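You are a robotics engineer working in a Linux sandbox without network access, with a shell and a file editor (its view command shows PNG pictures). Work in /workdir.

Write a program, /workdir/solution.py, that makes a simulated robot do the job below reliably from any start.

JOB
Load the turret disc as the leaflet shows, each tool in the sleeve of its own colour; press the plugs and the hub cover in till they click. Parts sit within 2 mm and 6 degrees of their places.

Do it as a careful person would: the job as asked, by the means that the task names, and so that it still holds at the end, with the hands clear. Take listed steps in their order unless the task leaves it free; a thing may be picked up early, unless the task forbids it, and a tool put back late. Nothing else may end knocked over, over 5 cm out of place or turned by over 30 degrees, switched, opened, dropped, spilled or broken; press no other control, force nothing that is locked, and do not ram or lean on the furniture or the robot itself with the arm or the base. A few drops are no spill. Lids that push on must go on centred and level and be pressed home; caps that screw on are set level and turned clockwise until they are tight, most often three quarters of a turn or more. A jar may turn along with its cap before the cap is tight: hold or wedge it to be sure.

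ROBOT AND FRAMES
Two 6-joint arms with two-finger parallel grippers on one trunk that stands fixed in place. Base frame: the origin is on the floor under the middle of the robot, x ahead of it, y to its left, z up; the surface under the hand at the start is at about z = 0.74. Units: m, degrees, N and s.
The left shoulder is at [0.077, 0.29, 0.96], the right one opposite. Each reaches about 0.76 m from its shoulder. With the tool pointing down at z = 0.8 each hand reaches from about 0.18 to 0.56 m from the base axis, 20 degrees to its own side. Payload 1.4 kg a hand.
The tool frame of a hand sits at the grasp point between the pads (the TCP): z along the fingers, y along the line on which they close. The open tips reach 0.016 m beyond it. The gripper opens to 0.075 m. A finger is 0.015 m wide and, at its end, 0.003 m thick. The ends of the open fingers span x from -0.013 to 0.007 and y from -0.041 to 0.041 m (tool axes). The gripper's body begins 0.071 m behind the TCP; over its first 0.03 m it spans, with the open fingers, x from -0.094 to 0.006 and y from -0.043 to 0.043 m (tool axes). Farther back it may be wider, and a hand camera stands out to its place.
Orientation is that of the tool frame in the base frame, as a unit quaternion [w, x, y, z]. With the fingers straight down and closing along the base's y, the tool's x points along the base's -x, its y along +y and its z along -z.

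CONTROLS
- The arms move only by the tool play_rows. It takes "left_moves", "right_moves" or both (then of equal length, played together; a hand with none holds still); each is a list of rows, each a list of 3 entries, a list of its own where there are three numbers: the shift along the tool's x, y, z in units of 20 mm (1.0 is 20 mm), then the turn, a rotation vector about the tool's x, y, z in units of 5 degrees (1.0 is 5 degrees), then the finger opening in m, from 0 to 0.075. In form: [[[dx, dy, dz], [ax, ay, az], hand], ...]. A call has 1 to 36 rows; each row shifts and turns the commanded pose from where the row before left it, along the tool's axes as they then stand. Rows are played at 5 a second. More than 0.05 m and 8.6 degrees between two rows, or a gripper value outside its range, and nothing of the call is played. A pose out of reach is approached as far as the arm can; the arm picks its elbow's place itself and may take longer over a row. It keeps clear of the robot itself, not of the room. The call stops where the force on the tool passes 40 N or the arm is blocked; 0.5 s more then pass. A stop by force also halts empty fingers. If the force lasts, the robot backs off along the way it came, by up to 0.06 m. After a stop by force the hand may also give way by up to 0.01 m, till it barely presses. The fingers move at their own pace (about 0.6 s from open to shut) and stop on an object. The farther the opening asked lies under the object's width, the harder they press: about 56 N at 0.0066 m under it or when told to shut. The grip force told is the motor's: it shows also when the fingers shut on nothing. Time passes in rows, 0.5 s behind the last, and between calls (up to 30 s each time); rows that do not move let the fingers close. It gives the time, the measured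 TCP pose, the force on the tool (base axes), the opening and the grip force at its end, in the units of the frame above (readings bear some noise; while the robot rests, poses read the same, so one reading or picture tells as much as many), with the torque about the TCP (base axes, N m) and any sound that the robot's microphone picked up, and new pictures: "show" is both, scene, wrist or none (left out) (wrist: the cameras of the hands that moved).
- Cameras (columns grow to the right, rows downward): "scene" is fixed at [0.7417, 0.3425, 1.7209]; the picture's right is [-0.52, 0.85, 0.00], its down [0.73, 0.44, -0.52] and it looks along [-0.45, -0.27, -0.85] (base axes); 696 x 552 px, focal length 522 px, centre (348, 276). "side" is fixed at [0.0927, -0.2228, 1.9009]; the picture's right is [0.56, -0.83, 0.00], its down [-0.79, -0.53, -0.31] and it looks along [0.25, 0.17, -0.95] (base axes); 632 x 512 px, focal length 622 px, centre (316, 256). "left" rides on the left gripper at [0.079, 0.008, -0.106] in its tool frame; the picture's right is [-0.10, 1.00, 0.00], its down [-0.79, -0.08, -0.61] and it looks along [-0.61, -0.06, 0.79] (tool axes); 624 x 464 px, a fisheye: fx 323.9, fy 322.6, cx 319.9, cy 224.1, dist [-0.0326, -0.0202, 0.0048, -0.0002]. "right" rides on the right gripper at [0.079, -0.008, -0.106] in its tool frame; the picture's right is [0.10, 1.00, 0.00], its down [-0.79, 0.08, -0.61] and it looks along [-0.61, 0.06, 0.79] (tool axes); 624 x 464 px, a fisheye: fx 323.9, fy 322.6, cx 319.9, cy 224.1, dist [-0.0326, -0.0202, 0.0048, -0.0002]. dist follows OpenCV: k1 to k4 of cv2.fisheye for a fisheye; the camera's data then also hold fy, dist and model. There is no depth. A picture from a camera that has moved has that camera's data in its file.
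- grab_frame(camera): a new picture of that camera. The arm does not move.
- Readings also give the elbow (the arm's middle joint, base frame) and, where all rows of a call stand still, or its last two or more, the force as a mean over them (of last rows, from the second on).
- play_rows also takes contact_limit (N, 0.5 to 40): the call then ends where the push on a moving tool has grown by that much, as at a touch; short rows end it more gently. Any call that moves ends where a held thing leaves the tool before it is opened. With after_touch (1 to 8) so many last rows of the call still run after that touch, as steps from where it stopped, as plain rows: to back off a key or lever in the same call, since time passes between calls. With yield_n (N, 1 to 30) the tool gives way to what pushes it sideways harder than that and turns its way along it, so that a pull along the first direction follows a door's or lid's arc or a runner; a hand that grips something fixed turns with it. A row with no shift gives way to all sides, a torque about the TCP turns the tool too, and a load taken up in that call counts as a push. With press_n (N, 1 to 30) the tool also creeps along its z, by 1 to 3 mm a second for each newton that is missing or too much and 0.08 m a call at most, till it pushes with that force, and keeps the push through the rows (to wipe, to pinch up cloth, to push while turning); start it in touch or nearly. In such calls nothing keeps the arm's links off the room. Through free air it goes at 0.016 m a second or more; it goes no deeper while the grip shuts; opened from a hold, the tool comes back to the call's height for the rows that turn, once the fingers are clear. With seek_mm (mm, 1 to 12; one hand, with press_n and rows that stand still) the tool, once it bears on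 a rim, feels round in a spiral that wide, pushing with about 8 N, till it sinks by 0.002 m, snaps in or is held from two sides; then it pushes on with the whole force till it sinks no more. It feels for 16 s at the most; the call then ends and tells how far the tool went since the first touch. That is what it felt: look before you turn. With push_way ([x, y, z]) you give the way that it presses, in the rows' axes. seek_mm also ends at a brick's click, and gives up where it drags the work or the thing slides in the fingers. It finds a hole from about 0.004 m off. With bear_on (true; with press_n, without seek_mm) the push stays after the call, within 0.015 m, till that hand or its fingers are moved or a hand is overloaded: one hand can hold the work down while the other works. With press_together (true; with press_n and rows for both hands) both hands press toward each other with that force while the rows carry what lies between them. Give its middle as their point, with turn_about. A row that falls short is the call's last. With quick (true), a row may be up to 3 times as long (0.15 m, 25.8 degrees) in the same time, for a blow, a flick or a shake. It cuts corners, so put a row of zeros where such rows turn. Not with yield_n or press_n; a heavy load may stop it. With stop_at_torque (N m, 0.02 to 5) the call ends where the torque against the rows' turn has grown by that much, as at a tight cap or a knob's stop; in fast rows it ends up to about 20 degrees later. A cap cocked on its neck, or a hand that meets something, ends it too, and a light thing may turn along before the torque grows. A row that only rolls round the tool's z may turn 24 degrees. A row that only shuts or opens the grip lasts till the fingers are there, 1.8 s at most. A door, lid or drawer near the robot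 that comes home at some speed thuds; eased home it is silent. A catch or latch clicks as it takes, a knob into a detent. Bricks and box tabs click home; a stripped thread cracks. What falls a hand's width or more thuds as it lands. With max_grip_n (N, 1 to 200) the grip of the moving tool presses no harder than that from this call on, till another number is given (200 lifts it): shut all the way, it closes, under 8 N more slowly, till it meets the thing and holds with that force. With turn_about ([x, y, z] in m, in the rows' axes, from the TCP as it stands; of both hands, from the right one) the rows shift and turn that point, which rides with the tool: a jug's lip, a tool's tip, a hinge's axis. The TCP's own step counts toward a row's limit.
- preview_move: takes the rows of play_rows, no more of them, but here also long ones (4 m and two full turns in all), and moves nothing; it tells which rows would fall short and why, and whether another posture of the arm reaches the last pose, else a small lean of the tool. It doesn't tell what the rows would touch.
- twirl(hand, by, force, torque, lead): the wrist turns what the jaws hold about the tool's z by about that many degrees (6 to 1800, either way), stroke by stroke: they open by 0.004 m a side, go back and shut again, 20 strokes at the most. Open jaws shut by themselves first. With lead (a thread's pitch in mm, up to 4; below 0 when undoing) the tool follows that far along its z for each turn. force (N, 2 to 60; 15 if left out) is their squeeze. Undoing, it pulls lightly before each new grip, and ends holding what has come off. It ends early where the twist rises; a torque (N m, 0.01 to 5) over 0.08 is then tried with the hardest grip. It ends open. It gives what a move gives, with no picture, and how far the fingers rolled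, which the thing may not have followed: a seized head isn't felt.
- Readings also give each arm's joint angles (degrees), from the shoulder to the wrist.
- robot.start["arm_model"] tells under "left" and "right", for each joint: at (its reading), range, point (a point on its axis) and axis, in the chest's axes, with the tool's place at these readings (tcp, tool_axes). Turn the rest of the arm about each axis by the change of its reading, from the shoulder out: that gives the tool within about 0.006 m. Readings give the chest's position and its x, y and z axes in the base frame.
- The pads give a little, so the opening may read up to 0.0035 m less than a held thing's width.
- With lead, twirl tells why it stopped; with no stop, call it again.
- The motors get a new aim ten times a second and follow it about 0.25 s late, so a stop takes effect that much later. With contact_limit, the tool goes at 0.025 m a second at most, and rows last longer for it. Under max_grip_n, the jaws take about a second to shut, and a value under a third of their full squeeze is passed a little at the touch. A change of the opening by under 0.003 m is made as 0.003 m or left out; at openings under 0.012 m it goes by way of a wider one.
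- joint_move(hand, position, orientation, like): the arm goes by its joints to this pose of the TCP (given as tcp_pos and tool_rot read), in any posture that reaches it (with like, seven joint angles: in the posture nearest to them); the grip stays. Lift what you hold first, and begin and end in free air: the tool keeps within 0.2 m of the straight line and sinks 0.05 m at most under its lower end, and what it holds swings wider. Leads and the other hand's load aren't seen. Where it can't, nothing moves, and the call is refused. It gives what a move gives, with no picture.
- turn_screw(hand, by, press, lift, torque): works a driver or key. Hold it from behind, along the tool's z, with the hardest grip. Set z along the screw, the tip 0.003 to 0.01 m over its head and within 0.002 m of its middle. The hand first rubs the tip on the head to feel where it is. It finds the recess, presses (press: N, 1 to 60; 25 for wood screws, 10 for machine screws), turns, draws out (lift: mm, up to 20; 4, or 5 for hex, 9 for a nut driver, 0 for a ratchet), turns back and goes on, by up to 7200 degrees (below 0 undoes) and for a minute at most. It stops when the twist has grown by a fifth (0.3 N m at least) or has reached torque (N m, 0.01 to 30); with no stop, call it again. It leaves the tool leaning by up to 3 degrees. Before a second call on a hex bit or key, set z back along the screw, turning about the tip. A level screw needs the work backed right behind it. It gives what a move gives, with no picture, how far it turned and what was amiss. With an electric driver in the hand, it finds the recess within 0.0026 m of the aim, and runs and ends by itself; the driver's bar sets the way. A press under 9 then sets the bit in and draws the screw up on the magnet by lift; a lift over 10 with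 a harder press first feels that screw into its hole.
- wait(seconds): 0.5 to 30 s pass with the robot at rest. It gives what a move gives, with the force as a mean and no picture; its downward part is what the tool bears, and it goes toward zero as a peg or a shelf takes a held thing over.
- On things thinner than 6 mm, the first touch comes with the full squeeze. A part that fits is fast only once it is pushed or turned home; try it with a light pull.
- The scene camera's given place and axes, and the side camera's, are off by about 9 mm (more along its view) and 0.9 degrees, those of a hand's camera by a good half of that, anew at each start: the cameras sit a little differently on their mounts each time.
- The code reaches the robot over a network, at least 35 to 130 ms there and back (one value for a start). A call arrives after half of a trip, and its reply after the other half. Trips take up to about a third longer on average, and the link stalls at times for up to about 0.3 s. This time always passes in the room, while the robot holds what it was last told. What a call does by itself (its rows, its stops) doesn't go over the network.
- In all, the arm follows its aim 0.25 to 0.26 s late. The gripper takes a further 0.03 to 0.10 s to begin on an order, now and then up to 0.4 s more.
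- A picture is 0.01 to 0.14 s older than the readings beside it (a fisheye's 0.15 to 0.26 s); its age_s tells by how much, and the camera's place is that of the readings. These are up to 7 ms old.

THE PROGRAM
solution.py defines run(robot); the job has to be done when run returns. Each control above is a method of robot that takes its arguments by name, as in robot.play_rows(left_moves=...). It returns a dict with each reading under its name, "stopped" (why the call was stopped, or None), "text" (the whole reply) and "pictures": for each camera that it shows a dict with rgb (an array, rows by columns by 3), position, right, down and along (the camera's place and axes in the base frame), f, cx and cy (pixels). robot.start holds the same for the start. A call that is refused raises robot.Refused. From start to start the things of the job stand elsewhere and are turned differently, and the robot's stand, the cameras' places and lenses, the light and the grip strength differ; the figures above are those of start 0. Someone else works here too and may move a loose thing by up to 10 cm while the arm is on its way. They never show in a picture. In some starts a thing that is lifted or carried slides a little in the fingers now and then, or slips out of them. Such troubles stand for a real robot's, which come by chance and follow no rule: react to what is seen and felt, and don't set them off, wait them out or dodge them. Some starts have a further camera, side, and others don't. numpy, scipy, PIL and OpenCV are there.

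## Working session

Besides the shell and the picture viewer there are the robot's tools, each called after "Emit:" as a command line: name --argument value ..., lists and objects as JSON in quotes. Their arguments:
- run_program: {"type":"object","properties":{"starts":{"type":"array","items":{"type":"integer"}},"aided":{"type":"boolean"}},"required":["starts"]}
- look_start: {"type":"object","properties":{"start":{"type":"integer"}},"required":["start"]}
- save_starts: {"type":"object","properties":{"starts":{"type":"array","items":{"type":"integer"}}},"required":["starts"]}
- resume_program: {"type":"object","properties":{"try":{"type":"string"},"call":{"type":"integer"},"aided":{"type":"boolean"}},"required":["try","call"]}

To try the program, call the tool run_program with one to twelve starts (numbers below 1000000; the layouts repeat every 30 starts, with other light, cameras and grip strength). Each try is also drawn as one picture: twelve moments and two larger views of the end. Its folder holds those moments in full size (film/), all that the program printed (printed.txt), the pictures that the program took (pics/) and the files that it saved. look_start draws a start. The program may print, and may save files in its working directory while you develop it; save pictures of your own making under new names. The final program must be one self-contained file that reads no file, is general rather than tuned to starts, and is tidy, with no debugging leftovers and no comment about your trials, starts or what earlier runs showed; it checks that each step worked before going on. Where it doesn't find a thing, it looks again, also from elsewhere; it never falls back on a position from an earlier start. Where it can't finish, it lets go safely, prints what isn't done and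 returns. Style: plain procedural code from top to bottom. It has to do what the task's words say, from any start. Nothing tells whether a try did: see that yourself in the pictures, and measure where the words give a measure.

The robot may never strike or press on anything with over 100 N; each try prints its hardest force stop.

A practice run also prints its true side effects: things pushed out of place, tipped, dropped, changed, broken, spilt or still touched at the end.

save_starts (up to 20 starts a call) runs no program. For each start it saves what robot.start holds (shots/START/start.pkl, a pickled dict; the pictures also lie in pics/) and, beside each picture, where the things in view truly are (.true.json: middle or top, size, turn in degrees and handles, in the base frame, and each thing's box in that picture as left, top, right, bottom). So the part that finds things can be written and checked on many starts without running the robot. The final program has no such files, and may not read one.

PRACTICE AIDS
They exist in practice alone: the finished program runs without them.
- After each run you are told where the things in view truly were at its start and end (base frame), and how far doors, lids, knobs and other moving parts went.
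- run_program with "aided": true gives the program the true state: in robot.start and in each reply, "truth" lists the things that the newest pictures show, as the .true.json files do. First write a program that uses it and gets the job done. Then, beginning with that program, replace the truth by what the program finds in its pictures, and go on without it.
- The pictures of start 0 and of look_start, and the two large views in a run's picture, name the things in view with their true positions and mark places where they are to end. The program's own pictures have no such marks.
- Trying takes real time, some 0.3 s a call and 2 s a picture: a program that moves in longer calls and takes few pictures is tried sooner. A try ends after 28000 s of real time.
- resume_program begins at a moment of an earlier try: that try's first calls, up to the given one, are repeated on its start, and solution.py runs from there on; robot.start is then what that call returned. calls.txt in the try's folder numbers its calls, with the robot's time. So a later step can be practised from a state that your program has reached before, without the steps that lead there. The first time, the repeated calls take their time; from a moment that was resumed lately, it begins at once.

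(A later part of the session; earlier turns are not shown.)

```bash
cd /workdir && cat src/c_shapes.py src/d_vision.py
```

```text
# ---------------------------------------------------------------- shapes (sizes in mm, origin at the foot)

TABLE = 0.74
# Red, green and blue once the wood is balanced, then the spreads of saturation, hue and brightness.
PALETTE = dict(any=(95, 90, 82, 0, 0.35, 0.8), wood=(128, 104, 75, 0.12, 0.025, 0.4), grey=(118, 119, 120, 0, 0.025, 0.25),
               steel=(86, 81, 69, 1.0, 0.09, 0.45), dark=(45, 44, 43, 0, 0.045, 0.36), black=(20, 20, 21, 0, 0.06, 0.5),
               red=(140, 50, 44, 0.25, 0.07, 0.4), blue=(48, 84, 155, 0.22, 0.06, 0.4), green=(50, 122, 65, 0.2, 0.05, 0.4),
               white=(165, 162, 156, 0.6, 0.025, 0.28), orange=(155, 78, 29, 0.25, 0.07, 0.4), yellow=(155, 127, 28, 0.22, 0.04, 0.4),
               gold=(130, 100, 36, 0.3, 0.05, 0.45), rack=(70, 105, 77, 0.12, 0.035, 0.35), paper=(168, 165, 158, 0, 0.04, 0.35),
               cream=(140, 133, 120, 0.6, 0.025, 0.33))
COLOURS = tuple(PALETTE)
LABELS = ("red", "blue", "yellow", "green", "white", "yellow", "orange", "yellow")
STATIONS = pose([0, 0, 0.06]) @ spin(2, np.pi + np.arange(8) * np.pi / 4) @ pose([0.085, 0, 0])
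SEAT_HEIGHTS = dict(cover=-0.008, plug=-0.012, holder=-0.036, sleeve=0.008, tool=0.0065)
SHANKS = dict(white=16, orange=20, green=14, red=10, blue=12)
SOCKETS = dict(holder=("holder rack", [(x, y, 6) for x in (-36.3, 36.3) for y in (-74.5, 0, 74.5)]),
               sleeve=("tool rack", [(-29, y, 12) for y in range(-110, 110, 54)]),
               tool=("tool rack", [(31, y, 4) for y in range(-110, 110, 54)]))


def solid(colour, corners, spacing=3.0):
    """A convex solid: its planes, and short pieces of its edges with the two faces that meet there."""
    hull = ConvexHull(np.array(corners) / 1000)
    facet, corner = np.nonzero(hull.neighbors > np.arange(len(hull.neighbors))[:, None])
    faces = hull.equations[np.stack([facet, hull.neighbors[facet, corner]], 1), :3]
    a, b = (hull.points[hull.simplices[facet, (corner + k) % 3]] for k in (1, 2))
    count = np.maximum(1, np.round(np.linalg.norm(b - a, axis=1) * 1000 / spacing)).astype(int)
    count *= (faces[:, 0] * faces[:, 1]).sum(1) < 0.99999
    edge = np.repeat(np.arange(len(count)), count)
    piece = (b - a)[edge] / count[edge, None]
    middle = (hull.min_bound + hull.max_bound) / 2
    return dict(colour=COLOURS.index(colour), corners=hull.points, planes=np.unique(hull.equations.round(7), axis=0),
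                middle=middle, radius=np.linalg.norm(hull.points - middle, axis=1).max(), volume=hull.volume, pieces=piece, faces=faces[edge],
                points=a[edge] + piece * (np.arange(len(edge)) - (np.cumsum(count) - count)[edge] + 0.5)[:, None])


def turned(colour, *profile, at=(0, 0)):
    """A round solid from pairs of diameter and height."""
    sides = 32 if profile[0][0] > 18 else 16
    return solid(colour, np.concatenate([ring(sides) * across / 2 * (1 + 3.3 / sides ** 2) + [*at, z] for across, z in profile]))


def rod(colour, across, low, high, at=(0, 0)):
    return turned(colour, (across, low), (across, high), at=at)


def prism(colour, outline, low, high, spacing=3.0):
    return solid(colour, [(x, y, z) for x, y, *_ in outline for z in (low, high)], spacing)


def block(colour, x, y, z, spacing=3.0):
    return prism(colour, [(a, b) for a in x for b in y], *z, spacing)


def spot(colour, across, z, at=(0, 0)):
    return rod(colour, across, z - 0.5, z + 0.05, at)


def shape(*solids, unmarked=("any", "steel", "black")):
    """Solids that belong together. The unmarked colours are left out when the shape is searched for."""
    whole = {key: np.concatenate([s[key] for s in solids]) for key in ("corners", "points", "pieces", "faces")}
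    middle = (whole["corners"].min(0) + whole["corners"].max(0)) / 2
    return dict(whole, solids=solids, middle=middle, radius=np.linalg.norm(whole["corners"] - middle, axis=1).max(),
                unmarked=unmarked, area=sum(s["radius"] ** 2 * 2 for s in solids if COLOURS[s["colour"]] not in unmarked),
                balance=np.average([s["middle"] for s in solids], 0, [s["volume"] for s in solids]),
                middles=np.array([s["middle"] for s in solids]), radii=np.array([s["radius"] for s in solids]))


def make_shapes():
    """The shapes of the things on the table, by name."""
    shapes = {}
    places, outline = STATIONS[:, :2, 3] * 1000, ring(8, np.pi / 8) * 127.3
    shapes["disc"] = shape(
        prism("steel", outline, 18, 59.9, 6), prism("grey", outline, 59.5, 60, 6), rod("dark", 150, 0, 18), spot("any", 40.7, 60),
        *[block(colour, (x - 8.6, x + 9.3), (y - 8.4, y + 8.4), (59.5, 60.9)) for colour, (x, y) in zip(LABELS, places * 47 / 85)],
        *[spot("black", 20.2, 60, at) for at in places], *[spot("black", 6, 60, at) for at in places * 1.2],
        unmarked=("any", "steel", "black", "grey", "dark"))
    shapes["table"] = shape(block("wood", (-232, 472), (-650, 650), (-30, 0), 500))
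    shapes["platform"] = shape(block("dark", (-200, 165), (-430, 430), (60, 120), 500), *[rod("dark", 100, 120, 260, (60, y)) for y in (-300, 300)])
    shapes["pointer"] = shape(prism("orange", [(-123, 0), (-149.8, 14.4), (-149.8, -14.4)], 0, 52), block("dark", (-140, -70), (-14, 14), (0, 4)))
    shapes["tool rack"] = shape(block("rack", (-56, 56), (-131, 131), (0, 28), 8),
                                *[spot("any", across, 28, at[:2]) for kind, across in (("sleeve", 26), ("tool", 18)) for at in SOCKETS[kind][1]])
    shapes["holder rack"] = shape(block("rack", (-67.7, 67.7), (-107.7, 107.7), (0, 42), 8),
                                  *[spot("black", 21, 42, at[:2]) for at in SOCKETS["holder"][1]])
    shapes["leaflet"] = shape(solid("paper", [(x + back, y, z) for x, z in ((0, 3), (151, 263)) for y in (-210, 210) for back in (0, 3)], 10))
    shapes["cover"] = shape(rod("dark", 39.5, 0, 8), turned("dark", (54, 8), (54, 20), (50, 22)))
    shapes["plug"] = shape(rod("yellow", 20, 0, 12), rod("yellow", 41.8, 12, 15), turned("yellow", (22, 15), (22, 25.5), (19, 27)))
    shapes["holder"] = shape(
        rod("steel", 20, 0, 36), rod("steel", 5.5, 30, 36, (17, 0)), spot("black", 26, 70),
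        prism("dark", [(x, y * side) for x, y in ((21.9, 21.9), (-12.5, 21.9), (-21.9, 12.5)) for side in (1, -1)], 36, 70),
        spot("gold", 6.3, 70, (17, 16.7)), spot("gold", 6.3, 70, (17, -16.7)), unmarked=("steel", "black", "gold"))
    heads = dict(white=[rod("steel", 16, 58, 63), turned("dark", (25, 63), (27.8, 69.5), (1, 85))],
                 orange=[rod("steel", 20, 58, 62), turned("gold", (27.5, 62), (27.5, 74.5), (24.5, 76))],
                 green=[rod("steel", 14.2, 58, 99)],
                 red=[turned("steel", (10, 58), (10, 79), (1, 85.5))],
                 blue=[rod("steel", 12, 58, 61.5), turned("gold", (11.3, 61.5), (11.3, 104), (1, 107.5))])
    for colour, shank in SHANKS.items():
        shapes[colour + " sleeve"] = shape(rod("steel", 24.6, 0, 26), rod(colour, 31.8, 26, 36), spot("any", shank + 0.5, 36))
        shapes[colour + " tool"] = shape(rod("steel", shank, 0, 44), rod(colour.replace("white", "cream"), shank + 0.2, 44, 58), *heads[colour])
    return shapes


def make_finger(side):
    """A finger in the tool's axes, with its pad at y = 0."""
    tip = [(6.3, 0, 15.8), (6.3, 3.1, 15.8), (-3.8, 0, 15.1), (-3.8, 3.1, 15.1), (-9.6, 0, 10.4)]
    waist = [(6.3, 0, -10.2), (6.3, 7.6, -10.2), (-26.2, 0.35, -10.2), (-26.2, 4, -10.2)]
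    root = [(6.3, 0, -58.2), (6.3, 27.4, -58.2), (-88.7, 8.4, -58.2), (-88.7, 25, -58.2)]
    return shape(solid("dark", np.array(tip + waist) * [1, side, 1], 1.5), solid("dark", np.array(waist + root) * [1, side, 1]),
                 block("dark", (-90, 6.3), (0, 28 * side), (-72, -58), 50))


SHAPES = make_shapes()
FINGERS = {side: make_finger(side) for side in (1, -1)}
PALM = shape(block("dark", (-94, 7), (-48, 48), (-101, -58), 20), rod("dark", 62, -195, -101, (-44, 0)))


def make_thing(name, place):
    return dict(name=name, kind=name.split()[-1], shape=SHAPES[name], pose=place, done=False)


def room_round(disc):
    """What stands fixed: the table that bears the disc, the robot's platform and the disc's pointer."""
    return [make_thing("table", disc), make_thing("platform", pose([0, 0, TABLE])), make_thing("pointer", disc)]


def gripper(tool, width):
    return [dict(name="finger", shape=FINGERS[side], pose=tool @ pose([0, side * width / 2, 0])) for side in (1, -1)] + [
        dict(name="palm", shape=PALM, pose=tool)]


def toward(rays, offsets, radii):
    """For each ray and ball, whether the ray meets it."""
    return rays @ offsets.T > np.where((offsets ** 2).sum(-1) > radii ** 2, np.sqrt(np.abs((offsets ** 2).sum(-1) - radii ** 2)), -9)


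def trace(eye, rays, things):
    """For rays from one point: how far they go, the colour they meet and the index of the thing."""
    nearness, colour, owner = np.full(len(rays), 0.1), np.zeros(len(rays), int), np.full(len(rays), -1)
    middles = np.array([carry(thing["pose"], thing["shape"]["middle"]) for thing in things])
    meets = toward(rays, middles - eye, np.array([thing["shape"]["radius"] for thing in things]))
    for k in np.nonzero(meets.any(0))[0]:
        form, place, chosen = things[k]["shape"], things[k]["pose"], np.nonzero(meets[:, k])[0]
        start, ways = (eye - place[:3, 3]) @ place[:3, :3], rays[chosen] @ place[:3, :3]
        near = toward(ways, form["middles"] - start, form["radii"])
        for j in np.nonzero(near.any(0))[0]:
            planes, index = form["solids"][j]["planes"], chosen[near[:, j]]
            outside = planes[:, :3] @ start + planes[:, 3]
            if outside.max() > 0:
                crossing = -(planes[:, :3] / (outside[:, None] + 1e-12)) @ ways[near[:, j]].T
                enter = crossing[outside > 0].min(0)
                hit = enter > np.maximum(crossing[outside <= 0].max(0), nearness[index])
                nearness[index[hit]], colour[index[hit]], owner[index[hit]] = enter[hit], form["solids"][j]["colour"], k
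    return 1 / nearness, colour, owner


# ---------------------------------------------------------------- pictures

def make_lens(picture):
    """A fisheye's figures, with the ray of each pixel."""
    lens = dict(focal=np.array([picture["f"], picture["fy"]]), centre=np.array([picture["cx"], picture["cy"]]),
                bend=np.r_[picture["dist"][::-1], 1], gain=np.ones(3))
    height, width = picture["rgb"].shape[:2]
    flat = (np.stack(np.meshgrid(np.arange(width), np.arange(height)), -1) - lens["centre"]) / lens["focal"]
    angles = np.linspace(0, 1.45, 300)
    angle = np.interp(np.linalg.norm(flat, axis=2), angles * np.polyval(lens["bend"], angles ** 2), angles)[..., None]
    lens["rays"] = np.concatenate([unit(flat) * np.sin(angle), np.cos(angle)], -1).astype(np.float32)
    lit = cv2.morphologyEx((picture["rgb"].max(2) > 5).astype(np.uint8), cv2.MORPH_CLOSE, np.ones((9, 9)))
    lens["valid"] = cv2.erode(lit, np.ones((9, 9)), borderValue=0)
    return lens


def pixels(view, points):
    lens, local = view["lens"], (points - view["camera"][:3, 3]) @ view["camera"][:3, :3]
    angle = np.minimum(np.arctan2(np.hypot(local[..., 0], local[..., 1]), local[..., 2]), 1.45)[..., None]
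    return unit(local[..., :2]) * angle * np.polyval(lens["bend"], angle ** 2) * lens["focal"] + lens["centre"]


def sample(image, at):
    """A picture's values at pixel places given as rows by columns by 2."""
    return cv2.remap(image, at.astype(np.float32), None, cv2.INTER_LINEAR)


def is_valid(view, at):
    valid = view["lens"]["valid"]
    return valid[np.clip(at[..., 1], 0, valid.shape[0] - 1).astype(int), np.clip(at[..., 0], 0, valid.shape[1] - 1).astype(int)] > 0


def tint(rgb):
    """Two figures for the hue and one for the brightness."""
    logs = np.log(rgb + np.float32(8))
    return np.stack([logs[..., 0] - logs[..., 1], logs[..., 2] - logs[..., 1], (logs[..., 0] + logs[..., 1] + logs[..., 2]) / 3])


TINTS = np.concatenate([tint(np.array(list(PALETTE.values()))[:, :3]), np.array(list(PALETTE.values()))[:, 3:].T]).astype(np.float32)
TRUST = np.array([dict(any=0.4, black=0.4, steel=0.6).get(colour, 1.0) for colour in COLOURS])
TELLING = np.array([dict(any=0, black=0.3, steel=0.3).get(colour, 1.0) for colour in COLOURS])


def likeness(tints, colour):
    """The probability density of tints for a colour (an index, or an array of them)."""
    a, b, bright, saturation, hue, brightness = TINTS[:, colour]
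    da, db, noise = tints[0] - a, tints[1] - b, hue ** 2 + 4 * np.exp(-2 * tints[2])
    long = noise + saturation ** 2 * (a * a + b * b)
    miss = (da * da + db * db - (saturation * (da * a + db * b)) ** 2 / long) / noise + ((tints[2] - bright) / brightness) ** 2
    return (1 + miss / 8) ** -5.5 / (np.sqrt(noise * long) * brightness)


def find_edges(view, things, scene, reach):
    """For pieces of the things' visible outlines: the place, the way across in pixels per m, a weight, and the edges seen near by."""
    eye = view["camera"][:3, 3]
    points = np.concatenate([carry(t["pose"], t["shape"]["points"]) for t in things])
    pieces, faces = (np.concatenate([t["shape"][key] @ t["pose"][:3, :3].T for t in things]) for key in ("pieces", "faces"))
    front = np.einsum("nkc,nc->nk", faces, eye - points) > 0
    keep = (front[:, 0] != front[:, 1]) | (front[:, 0] & ((faces[:, 0] * faces[:, 1]).sum(1) < 0.9))
    keep &= is_valid(view, pixels(view, points))
    points, pieces = points[keep], pieces[keep]
    at, across = pixels(view, points), unit(np.cross(points - eye, pieces))
    along = pixels(view, points + pieces) - at
    normal = unit(along[:, ::-1] * [1, -1])
    scale = ((pixels(view, points + 1e-4 * across) - at) * normal).sum(1)[:, None] / 1e-4 + 1e-6
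    rays = points + np.multiply.outer([0, -1.2, 1.2], across / scale) - eye
    far, colour, owner = (x.reshape(3, -1) for x in trace(eye, unit(rays).reshape(-1, 3), things + scene))
    clear, own = far > np.linalg.norm(rays[0], axis=1) - 0.0007, (owner >= 0) & (owner < len(things))
    keep = clear[0] & (clear | own)[1:].all(0) & (colour[1] != colour[2])
    if not keep.any():
        return None
    at, along, normal, colour = at[keep], along[keep], normal[keep], colour[:, keep, None]
    steps = np.arange(-reach - 3, reach + 3.1, 0.5)
    line = at[:, None] + steps[:, None] * normal[:, None]
    profile = sum(sample(view["rgb"], line + k * unit(along)[:, None]).astype(np.float32) for k in (-1, 0, 1)) * view["lens"]["gain"] / 3
    slope = np.linalg.norm(gaussian_filter1d(profile, 1.5, axis=1, order=1), axis=2)
    tints = tint(gaussian_filter1d(profile, 1.0, axis=1))
    before, after = (likeness(tints, colour[k]) + 0.3 * likeness(tints, 0) for k in (1, 2))
    odds = np.clip(np.log(before / after), -2.5, 2.5)
    change = (odds[:, :-10] + odds[:, 2:-8] - odds[:, 8:-2] - odds[:, 10:]) / 2
    low, peak, high = slope[:, 4:-6], slope[:, 5:-5], slope[:, 6:-4]
    strength = (peak / (1.5 + np.exp(tints[2][:, 5:-5]) / 50)) ** 2
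    scores = ((peak >= low) & (peak > high)) * strength / (1 + strength) / (1 + np.exp(1 - change))
    offsets = steps[5:-5] + 0.25 * np.clip((high - low) / np.maximum(2 * peak - low - high, 1e-6), -1, 1)
    best = np.argsort(-scores, axis=1)[:, :4]
    weights = np.minimum(np.linalg.norm(along, axis=1) / 3, 1.5) * TRUST[colour[1:, :, 0]].min(0)
    return points[keep], (across * scale)[keep], weights, np.take_along_axis(offsets, best, 1), np.take_along_axis(scores, best, 1)


def fit(things, views, scene, spread, reach=6, frame=None, blur=0.7):
    """Moves the things as one body till their outlines lie on the pictures' edges.

    spread: how far they may shift and turn in the frame's axes. Returns the share of the outline that was matched,
    the amount matched, and the pictures' information about those six figures."""
    frame, prior, moved = things[0]["pose"] if frame is None else frame, np.diag(1 / np.square(spread)), np.zeros(6)
    for width in (reach, max(3, 2 * blur), 2 + blur)[:3 if reach > 8 else 2]:
        found = [find_edges(view, things, [t for t in scene + view["hand"] if not any(t is u for u in things)], width) for view in views]
        if not any(found):
            return dict(share=0.0, amount=0.0, information=np.zeros((6, 6)))
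        points, across, weights, offsets, scores = (np.concatenate(x) for x in zip(*filter(None, found)))
        across = across @ frame[:3, :3]
        rows, step = np.concatenate([across, np.cross(carry(inverse(frame), points), across)], 1), np.zeros(6)
        for soft in np.geomspace(width / 1.4, blur, 10):
            near = scores * np.exp(-0.5 * ((offsets - (rows @ step)[:, None]) / soft) ** 2)
            matched = weights * near.sum(1) / (near.sum(1) + 0.15)
            weighted = rows.T * matched / max(soft, 1) ** 2
            step = np.linalg.solve(weighted @ rows + prior, weighted @ ((near * offsets).sum(1) / (near.sum(1) + 1e-9)) - prior @ moved)
        for thing in things:
            thing["pose"] = frame @ from_six(step) @ inverse(frame) @ thing["pose"]
        frame, moved = frame @ from_six(step), moved + step
    return dict(share=matched.sum() / weights.sum(), amount=matched.sum(), information=weighted @ rows)


def support(tints, colour, behind):
    """How much rather the tints are of this colour than of what would show without the thing, from -1 to 1."""
    other = likeness(tints, 0)
    odds = np.clip(np.log((likeness(tints, colour) + 0.1 * other) / (likeness(tints, behind) + 0.5 * other)) / 2, -1, 1)
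    return np.where((behind == 0) | (behind == COLOURS.index("paper")), np.minimum(odds, 0.2), odds)


def agreement(thing, views, scene):
    """How well each of the thing's colours shows where it should be seen (-1 to 1), and the area seen in multiples of its own."""
    totals, areas = np.zeros((2, len(COLOURS)))
    for view in views:
        eye, rim = view["camera"][:3, 3], pixels(view, carry(thing["pose"], thing["shape"]["corners"]))
        low, high = np.maximum(rim.min(0), 0).astype(int), np.maximum(rim.max(0) + 1, 0).astype(int)
        stride = int(1 + np.sqrt(np.prod(high - low)) / 50)
        box = slice(low[1], high[1], stride), slice(low[0], high[0], stride)
        valid = view["lens"]["valid"][box] > 0
        rays = view["lens"]["rays"][box][valid] @ view["camera"][:3, :3].T
        far, colour, owner = trace(eye, rays, [thing])
        behind_far, behind, _ = trace(eye, rays[owner == 0], [t for t in scene + view["hand"] if t is not thing])
        in_front = behind_far > far[owner == 0]
        seen = np.nonzero(owner == 0)[0][in_front]
        weights = (np.minimum(far[seen], 0.3) * stride / view["lens"]["focal"][0]) ** 2
        votes = support(tint(view["rgb"][box][valid][seen] * view["lens"]["gain"]), colour[seen], behind[in_front])
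        totals += np.bincount(colour[seen], weights * votes, len(COLOURS))
        areas += np.bincount(colour[seen], weights, len(COLOURS))
    weights = areas ** 0.35 * TELLING
    return weights @ (totals / (areas + 1e-5)) / (weights.sum() + 0.1 * thing["shape"]["area"] ** 0.35), areas.sum() / thing["shape"]["area"]


def make_chart(views, scene, low, high, cell=0.004):
    """A grid over a part of the table, on which the pictures' evidence is gathered when it is asked for."""
    grid = np.stack(np.meshgrid(*[np.arange(a, b, cell) for a, b in zip(low, high)], [0.0], indexing="ij"), -1)[:, :, 0]
    chart = dict(grid=grid, cell=cell, layers={}, views=[])
    for view in views:
        rays = view["lens"]["rays"][::2, ::2]
        far, behind, _ = trace(view["camera"][:3, 3], rays.reshape(-1, 3) @ view["camera"][:3, :3].T, scene + view["hand"])
        far = cv2.erode(far.reshape(rays.shape[:2]).astype(np.float32) * view["lens"]["valid"][::2, ::2], np.ones((3, 3)))
        chart["views"].append((view, far, behind.reshape(far.shape).astype(np.uint8)))
    return chart


def layer(chart, colour, height):
    """The mean evidence for a colour at a height over each cell."""
    if (colour, height) not in chart["layers"]:
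        points, total, count = (chart["grid"] + height * UP).astype(np.float32), 0, 0.5
        for view, far, behind in chart["views"]:
            at, distance = pixels(view, points), np.linalg.norm(points - view["camera"][:3, 3], axis=2)
            weights = (sample(far, at / 2) > distance - 0.003) * np.minimum(1, 0.3 / distance) ** 2
            tints = tint(cv2.blur(view["rgb"], (3, 3))[::2, ::2] * view["lens"]["gain"].astype(np.float32))
            total, count = total + weights * sample(support(tints, colour, behind), at / 2), count + weights
        chart["layers"][colour, height] = (total / count).astype(np.float32)
    return chart["layers"][colour, height]


def sweep(chart, form, stance, turns, count=30):
    """The likeliest poses for a shape in this stance, from marks just inside and outside its coloured solids."""
    marks = []
    for part in form["solids"]:
        if COLOURS[part["colour"]] not in form["unmarked"]:
            spokes = part["corners"][::max(1, len(part["corners"]) // 16)] - part["middle"]
            half = np.abs(spokes).max(0)
            inset = np.minimum(0.5, 0.005 / half)
            for factor, weight in ((1 - inset, 1.0), (1 + 1.5 * np.minimum(1, 0.005 / half) * [1, 1, 0], -0.4)):
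                marks += [(part["colour"], point, weight) for point in carry(stance, part["middle"] + spokes * factor)]
    scores, size = [], chart["grid"].shape[1::-1]
    for turn in turns:
        total = 0
        for colour, point, weight in marks:
            x, y, z = carry(spin(2, turn), point)
            values = layer(chart, colour, round(z / 0.006) * 0.006)
            moved = cv2.warpAffine(values, np.array([[1, 0, -y / chart["cell"]], [0, 1, -x / chart["cell"]]]), size, borderValue=-0.3)
            total = total + weight * (moved if weight > 0 else np.maximum(moved, 0))
        scores.append(total * 2 / len(marks))
    best, which = np.max(scores, 0), np.argmax(scores, 0)
    peaks = np.argwhere((best == cv2.dilate(best, np.ones((7, 7)))) & (best > 0))
    return [pose(chart["grid"][i, j]) @ spin(2, turns[which[i, j]]) @ stance for i, j in sorted(peaks, key=lambda p: -best[tuple(p)])[:count]]
```

```bash
cd /workdir && cat src/e_calib.py src/e_room.py src/f_find.py
```

```text
# ---------------------------------------------------------------- learning how far the arms are off

def make_view(arm, picture):
    if "lens" not in arm:
        arm["lens"] = make_lens(picture)
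    view = dict(arm=arm, lens=arm["lens"], rgb=picture["rgb"], joints=arm["joints"], slack=arm["slack"], width=arm["width"])
    return place_view(view, tool_now(arm))


def place_view(view, tool):
    view.update(tool=tool, camera=tool @ camera_mount(view["arm"], view["arm"]["tune"]), hand=gripper(tool, view["width"]))
    return view


def balance(views):
    """Sets a camera's colour gains so that the table's wood has its usual colour."""
    table = np.stack(np.meshgrid(np.linspace(0.22, 0.6, 30), np.linspace(-0.5, 0.5, 60), [TABLE]), -1)[:, :, 0]
    rgb = np.concatenate([sample(view["rgb"], pixels(view, table)).reshape(-1, 3) for view in views]).astype(float)
    wood = rgb[(rgb[:, 0] > 1.35 * rgb[:, 2]) & (rgb[:, 0] > 1.08 * rgb[:, 1]) & (rgb[:, 0] > 60)]
    ratios = np.median(wood / wood[:, 1:2], 0)
    views[0]["lens"]["gain"] = np.array(PALETTE["wood"][:3]) / ratios / np.median(wood[:, 1])


def whitener(information, shift, turn):
    """Turns a pose's error into standard deviations, allowing for this much error that no picture reveals."""
    spread = np.linalg.inv(information + np.eye(6)) + np.diag([shift] * 3 + [turn] * 3) ** 2
    return np.linalg.cholesky(np.linalg.inv(spread)).T


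def note_disc(view, disc, result):
    """Keeps where the disc was seen from the camera."""
    view["arm"]["fixes"].append((view["joints"], view["slack"], inverse(disc["pose"]) @ view["camera"],
                                 whitener(result["information"], 0.0005, 0.1 * DEG)))


def note_fingers(views):
    """Finds the open fingers in the clearest of these pictures, and so where the camera sits on the hand."""
    trials = []
    for view in views:
        fingers = gripper(view["tool"], view["width"])[:2]
        for reach in (24, 12):
            result = fit(fingers, [dict(view, hand=view["hand"][2:])], [], [0.006] * 3 + [0.2 * DEG] * 3, reach, view["tool"])
        tool = fingers[0]["pose"] @ pose([0, -view["width"] / 2, 0])
        trials.append((result["share"], inverse(tool) @ view["camera"], whitener(result["information"], 0.0004, DEG)))
    views[0]["arm"]["finger_fixes"] = [max(trials, key=lambda trial: trial[0])[1:]]


def calibrate(job):
    """Fits both arms' errors and the disc's place to all that has been noted."""
    size = len(TUNE_MEAN)

    def misfit(values):
        disc = pose([*values[-3:-1], TABLE]) @ spin(2, values[-1])
        parts = []
        for arm, tune in zip(job["arms"], values[:-3].reshape(2, size)):
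            parts.append((tune - TUNE_MEAN) / TUNE_SPREAD)
            mount = camera_mount(arm, tune)
            if arm["fixes"]:
                joints, slack, seen, whiten = (np.array(x) for x in zip(*arm["fixes"]))
                errors = (whiten @ to_six(seen @ inverse(modelled_tool(arm, joints, slack, tune) @ mount) @ disc)[..., None])[..., 0]
                parts.append((errors / (1 + (errors ** 2).sum(1, keepdims=True) / 25) ** 0.35).ravel())
            parts += [whiten @ to_six(seen @ inverse(mount)) for seen, whiten in arm["finger_fixes"]]
        return np.concatenate(parts)

    disc = job["disc"]["pose"]
    first = np.concatenate([arm["tune"] for arm in job["arms"]] + [[*disc[:2, 3], heading(disc)]])
    values = least_squares(misfit, first, x_scale=np.r_[TUNE_SPREAD, TUNE_SPREAD, 0.01, 0.01, 0.01], max_nfev=15).x
    for arm, tune in zip(job["arms"], values[:-3].reshape(2, size)):
        arm["tune"] = tune
    job["disc"]["pose"] = pose([*values[-3:-1], TABLE]) @ spin(2, values[-1])


def spot_disc(view):
    """Searches one picture for the disc; notes and returns it if it is there."""
    room = room_round(pose([0.4, 0, TABLE]))[:2]
    chart = make_chart([view], room[:1], (0.2, -0.4), (0.66, 0.4))
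    for place in sweep(chart, SHAPES["disc"], raised(np.eye(4), TABLE), np.arange(-15, 16, 5) * DEG, 1):
        disc = make_thing("disc", place)
        for reach in (14, 6, 3):
            result = fit([disc], [view], room, [0.02] * 3 + [4 * DEG] * 3, reach, raised(disc["pose"], 0.06))
        if result["share"] > 0.5 and result["amount"] > 120:
            note_disc(view, disc, result)
            return disc


# ---------------------------------------------------------------- free room

CELL, MAP_CORNER, MAP_SIZE = 0.002, np.array([-0.4, -1.2]), (800, 1200)
MARGINS = (0.0, 0.002, 0.004, 0.007, 0.011, 0.017)


def relief(things):
    """Maps of the things' heights, widened by each of the margins."""
    heights = np.full(MAP_SIZE, TABLE, np.float32)
    for thing in things:
        for part in thing["shape"]["solids"] if thing["name"] != "table" else ():
            cells = (carry(thing["pose"], part["corners"])[:, :2] - MAP_CORNER) / CELL
            box = tuple(slice(int(a), int(b) + 2) for a, b in zip(cells.min(0), cells.max(0)))
            planes = part["planes"] @ inverse(thing["pose"])
            rise = np.where(np.abs(planes[:, 2]) < 1e-4, 1e-4, planes[:, 2])
            levels = -((np.moveaxis(np.mgrid[box], 0, -1) * CELL + MAP_CORNER) @ planes[:, :2].T + planes[:, 3]) / rise
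            top, bottom = levels[..., rise > 0].min(-1), levels[..., rise < 0].max(-1)
            heights[box] = np.maximum(heights[box], np.where(top > bottom, top, 0))
    discs = [np.hypot(*np.mgrid[-9:10, -9:10]) * CELL <= margin + CELL / 4 for margin in MARGINS]
    return np.stack([cv2.dilate(heights, disc.astype(np.uint8)) for disc in discs], -1)


def under(maps, points):
    cells = np.clip(np.nan_to_num((points[..., :2] - MAP_CORNER) / CELL + 0.5).astype(int), 0, np.array(MAP_SIZE) - 1)
    return maps[cells[..., 0], cells[..., 1]]


def clearance(maps, points):
    """How many of the margins all these points keep."""
    return (under(maps, points) < points[..., 2:]).all(-2).sum(-1)


def skin(solids, spacing):
    """Points spread over the solids' surfaces."""
    points = [part["corners"] for part in solids]
    for corners in points[:]:
        for a, b, c in corners[ConvexHull(corners).simplices]:
            count = int(np.linalg.norm([b - a, c - a, c - b], axis=1).max() / spacing) + 1
            points.append([a + ((b - a) * i + (c - a) * j) / count for i in range(count + 1) for j in range(count + 1 - i)])
    points = np.concatenate(points)
    return points[np.unique(np.floor(points / spacing), axis=0, return_index=True)[1]]


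FINGER_SKIN = np.concatenate([FINGERS[1]["solids"][0]["corners"], skin(FINGERS[1]["solids"][:1], 0.005), skin(FINGERS[1]["solids"][1:], 0.009)])
PALM_SKIN = skin(PALM["solids"] + (block("dark", (0, 80), (-12, 12), (-122, -108)),), 0.013)
CAMERA_SKIN = skin([block("dark", (-11, 11), (-11, 11), (-22, 0))], 0.007)
WRIST_SKIN = carry(spin(1, np.pi / 2), skin([rod("dark", 62, -35, 98)], 0.02))


def hand_points(arm, q, tools, width):
    """Points all over the hand, its camera and the wrist, put a little low the farther they are from the fingertips."""
    fingers = [(FINGER_SKIN + [0, width / 2, 0]) * [1, side, 1] for side in (1, -1)]
    local = np.concatenate(fingers + [PALM_SKIN, carry(arm["mount"], CAMERA_SKIN)])
    doubt = 0.0005 + 0.035 * np.hypot(local[:, 0], local[:, 2] - 0.013)
    return np.concatenate([carry(tools, local) - doubt[:, None] * UP, carry(joint_frames(arm, q)[4], WRIST_SKIN) - 0.01 * UP], -2)


def leaning_readings(arm, tools):
    """Joint readings for these poses, each leaned outward as far as is needed to keep the joints in range."""
    x, y, _ = (tools[:, :3, 3] - arm["base"]).T
    about = pose(tools[:, :3, 3]) @ spin(2, np.arctan2(y, x))
    q = readings_for(arm, about[:, None] @ spin(1, -np.arange(0, 50, 0.25) * DEG) @ (inverse(about) @ tools)[:, None])
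    fits = joint_room(arm, q) > DEG
    return np.where(fits.any(1)[:, None], q[np.arange(len(q)), fits.argmax(1)], np.nan)


# ---------------------------------------------------------------- finding things

PARTS = ["cover"] + ["plug"] * 3 + ["holder"] * 5 + [colour + kind for kind in (" sleeve", " tool") for colour in SHANKS]


def everything(job):
    return job["fixtures"] + [job["disc"]] + job["parts"]


def others(job, *things):
    return [thing for thing in everything(job) if not any(thing is each for each in things)]


def is_over(thing, place):
    corners, local = thing["shape"]["corners"], carry(inverse(thing["pose"]), place)
    return ((local > corners.min(0)) & (local < corners.max(0)))[..., :2].all(-1)


def seat_of(job, name, station):
    place = job["disc"]["pose"] @ (pose([0, 0, 0.06]) if station is None else STATIONS[station])
    return raised(place, SEAT_HEIGHTS[name.split()[-1]])


def sockets(job, name):
    """The poses in which a part of this name may stand in its rack or in the seat that is being filled."""
    rack_name, places = SOCKETS.get(name.split()[-1], ("", []))
    racks = [rack["pose"] for rack in job["fixtures"] if rack["name"] == rack_name]
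    seats = [seat_of(job, *job["step"])] if job["step"] and job["step"][0] == name else []
    return [rack @ pose(np.array(at) / 1000) @ spin(2, np.pi) for rack in racks for at in places] + seats


def settle(thing, views, scene, reach=10, blur=1.2):
    """Slides and turns a thing on its support till it suits the pictures, and rates it."""
    turn = 0.15 if thing["kind"] in ("holder", "rack", "leaflet") or slant(thing["pose"]) > 0.2 else 1e-4
    result = fit([thing], views, scene, [0.01, 0.01, 1e-4, 1e-4, 1e-4, turn], reach, pose(carry(thing["pose"], thing["shape"]["middle"])), blur)
    colours, area = agreement(thing, views, scene)
    thing.update(rating=colours + result["share"] * result["amount"] / (result["amount"] + 8), seen=area, colours=colours, share=result["share"])
    return thing


def find_fixtures(job, views):
    """Finds the two racks and the leaflet."""
    job["fixtures"] = room_round(job["disc"]["pose"])
    chart = make_chart(views, everything(job), *table_bounds(job), 0.006)
    for name, widest in (("tool rack", 90), ("holder rack", 90), ("leaflet", 40)):
        places = sweep(chart, SHAPES[name], pose([0, 0, TABLE]), np.arange(-widest, widest, 5) * DEG, 3)
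        found = [settle(make_thing(name, place), views, everything(job), 12, 1.5) for place in places]
        job["fixtures"] += [thing for thing in sorted(found, key=lambda thing: thing["rating"])[-1:] if thing["rating"] > 0.6]


def nearest_views(views, place, count):
    """The pictures that show a place best."""
    def worth(view):
        offset = place - view["camera"][:3, 3]
        far = trace(view["camera"][:3, 3], unit(offset)[None], view["hand"])[0][0]
        return is_valid(view, pixels(view, place)) * (0.3 + (far > 1)) / np.linalg.norm(offset)
    return [view for view in sorted(views, key=worth)[-count:] if worth(view) > 0]


def overlaps(a, b):
    offset = carry(a["pose"], a["shape"]["middle"]) - carry(b["pose"], b["shape"]["middle"])
    return np.linalg.norm(offset[:2]) < 0.022 and not b["done"]


def is_in_reach(job, place):
    return min(np.linalg.norm((place - arm["base"])[:2]) for arm in job["arms"]) < 0.72 and not any(
        is_over(thing, place) for thing in job["fixtures"] if thing["name"] == "leaflet")


def is_free_table(job, place):
    table, *rest = job["fixtures"]
    return is_over(table, place) and is_in_reach(job, place) and not any(is_over(thing, place) for thing in rest if thing["name"] != "platform") and (
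        np.linalg.norm((place - job["disc"]["pose"][:3, 3])[:2]) > 0.11)


def best_fit(name, places, views, scene):
    return max((settle(make_thing(name, place), views, scene) for place in places), key=lambda thing: thing["rating"])


def turned_round(place, angles):
    return place @ spin(2, np.array(angles) * DEG)


def is_likely(job, thing):
    return thing["rating"] > 0.7 and thing["share"] > 0.5 and is_in_reach(job, carry(thing["pose"], thing["shape"]["middle"]))


def standing_candidates(job, chart, views, name, count):
    """Rated guesses at parts of one name that stand upright on the table, in a rack or in a seat."""
    turns = np.arange(0, 90, 30) * DEG if name == "holder" else [0.0]
    places = [place for place in sweep(chart, SHAPES[name], pose([0, 0, TABLE]), turns) if is_free_table(job, place[:3, 3])][:2 * count + 2]
    low, high = chart["grid"][0, 0, :2], chart["grid"][-1, -1, :2]
    for place in places + [p for p in sockets(job, name) if (p[:2, 3] > low).all() and (p[:2, 3] < high).all()]:
        near, scene = nearest_views(views, carry(place, SHAPES[name]["middle"]), 6), everything(job)
        if agreement(make_thing(name, place), near, scene)[0] > -0.25:
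            for angles in ((0, 45), (0, 22, 45, 67)) if name == "holder" else ():
                place = best_fit(name, turned_round(place, angles), near, scene)["pose"]
            yield best_fit(name, turned_round(place, (0, 90, 180, 270) if name == "holder" else [0]), near, scene)


TUMBLES = np.concatenate([spin(2, np.arange(count) * 2 * np.pi / count) @ spin(1, tilt * DEG)
                          for tilt, count in ((0, 1), (22, 8), (45, 14), (67, 20), (87, 30), (110, 20), (135, 14), (158, 8), (180, 1))])


def colour_peaks(chart, colour, size):
    """The points in space at which a patch of this colour and size may be, the likeliest first."""
    levels = np.arange(round(TABLE / 0.006) + 1, round(TABLE / 0.006) + 20) * 0.006
    cube = np.dstack([np.maximum(layer(chart, colour, level), 0) ** 2 for level in levels])
    cube = gaussian_filter(cube, size / 4 / np.array([chart["cell"], chart["cell"], 0.006]), mode="constant")
    peaks = sorted(np.argwhere((cube == maximum_filter(cube, 9)) & (cube > 0.01)), key=lambda peak: -cube[tuple(peak)])
    return [chart["grid"][i, j] + levels[k] * UP for i, j, k in peaks]


def gap_under(form, places, ground):
    """How high a shape floats at these poses; what stands well above a point of it counts as a wall beside it."""
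    points = carry(places, form["points"])
    gaps = points[..., 2] - under(ground, points)
    return np.where(gaps > -0.007, gaps, points[..., 2] - TABLE).min(-1)


def rested(thing, ground):
    """Two poses for a fitted thing: rolled level as it leans, and rocked on till it rests on what is under it."""
    form, turn = thing["shape"], thing["pose"][:3, :3]
    bearing, tilt = np.arctan2(turn[1, 2], turn[0, 2]), slant(thing["pose"])
    roll = heading(inverse(spin(2, bearing) @ spin(1, tilt)) @ thing["pose"]) * (thing["kind"] == "holder")
    roll = np.round(roll / (np.pi / 2)) * np.pi / 2 if np.sin(tilt) > 0.5 else roll
    rocks = np.linspace(-50, 50, 201) * DEG
    places = pose(carry(thing["pose"], form["balance"])) @ spin(2, bearing) @ spin(1, tilt + rocks) @ spin(2, roll) @ pose(-form["balance"])
    gaps = gap_under(form, places, ground)
    rest = np.where(gaps == maximum_filter(gaps, 21), np.abs(rocks), 9).argmin()
    return places[100], raised(places[rest], -gaps[rest])


def marking(name):
    """The colour by which a part is searched for, and the corners of what has that colour."""
    form = SHAPES[name]
    colour = next(part["colour"] for part in form["solids"] if COLOURS[part["colour"]] not in form["unmarked"])
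    return colour, np.concatenate([part["corners"] for part in form["solids"] if part["colour"] == colour])


def tumbled_guesses(name, anchor, peak, views, scene, ground):
    """Different stances that suit the pictures, each with a certain point of the part near the peak."""
    places, chosen = pose(peak) @ TUMBLES @ pose(-anchor), []
    gaps = gap_under(SHAPES[name], places, ground)
    for place in sorted(raised(places, -gaps)[np.abs(gaps) < 0.014], key=lambda place: -agreement(make_thing(name, place), views, scene)[0]):
        if all(place[:3, 2] @ other[:3, 2] < np.cos(20 * DEG) for other in chosen):
            chosen.append(place)
    return [make_thing(name, place) for place in chosen[:9]]


def tumbled_fit(job, views, name, peak):
    """The best guess at a part that lies or leans in any way with its colour near a point, or None."""
    form, scene, near, marked = SHAPES[name], everything(job), nearest_views(views, peak, 5), marking(name)[1]
    ground, trials = cv2.erode(relief(scene)[..., 0], np.ones((3, 3))), []
    for anchor in ((marked.min(0) + marked.max(0)) / 2, form["middle"]):
        for thing in tumbled_guesses(name, anchor, peak, near[-3:], scene, ground):
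            for reach in (18, 6):
                fit([thing], near, scene, [0.008, 0.008, 0.004, 0.2, 0.2, 0.2], reach, pose(carry(thing["pose"], form["middle"])), 1.2)
            trials += [(settle(make_thing(name, place), near, scene), doubt) for place, doubt in zip(rested(thing, ground), (0.1, 0))]
    finals = [(best_fit(name, turned_round(thing["pose"], (0, 90, 180, 270) if name == "holder" else [0]), near, scene), doubt)
              for thing, doubt in sorted(trials, key=lambda trial: trial[1] - trial[0]["rating"])[:3]]
    return max(finals, key=lambda trial: trial[0]["rating"] - trial[1])[0] if finals else None


def fallen_candidates(job, chart, views, name, count):
    """Rated guesses at parts of one name, in any stance."""
    colour, marked = marking(name)
    peaks = [peak for peak in colour_peaks(chart, colour, np.ptp(marked[:, 0])) if is_in_reach(job, peak)]
    return filter(None, [tumbled_fit(job, views, name, peak) for peak in peaks[:count + 2]])


def second_opinion(job, views, thing):
    """A part that seems to stand but fits poorly may in truth lie or lean."""
    if thing["rating"] > 1.1 or slant(thing["pose"]) > 0.01:
        return thing
    other = tumbled_fit(job, views, thing["name"], carry(thing["pose"], marking(thing["name"])[1].mean(0)))
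    return other if other and other["rating"] > thing["rating"] + 0.15 else thing


def missing_parts(job):
    names = list(PARTS)
    for part in job["parts"]:
        names.remove(part["name"])
    return names


def find_parts(job, views, low, high):
    """Searches a region for the parts that are missing: the bulky ones first, so that they are not taken for tools."""
    for guess in (standing_candidates, fallen_candidates):
        for tools in (False, True):
            names = [name for name in missing_parts(job) if name.endswith("tool") == tools]
            chart = names and make_chart(views, everything(job), low, high)
            candidates = [thing for name in dict.fromkeys(names) for thing in guess(job, chart, views, name, names.count(name))]
            job.setdefault("candidates", []).extend(candidates)  #dev
            for thing in sorted(candidates, key=lambda thing: -thing["rating"]):
                if is_likely(job, thing) and thing["name"] in missing_parts(job) and not any(overlaps(thing, part) for part in job["parts"]):
                    job["parts"].append(second_opinion(job, views, thing))
                    thing = job["parts"][-1]; job["candidates"].append(thing)  #dev
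                    note("  found", thing["name"], mm(thing["pose"][:3, 3]), "tilt %.0f rating %.2f share %.2f" % (slant(thing["pose"]) / DEG, thing["rating"], thing["share"])) if len(names) < 5 else 0  #dev
```

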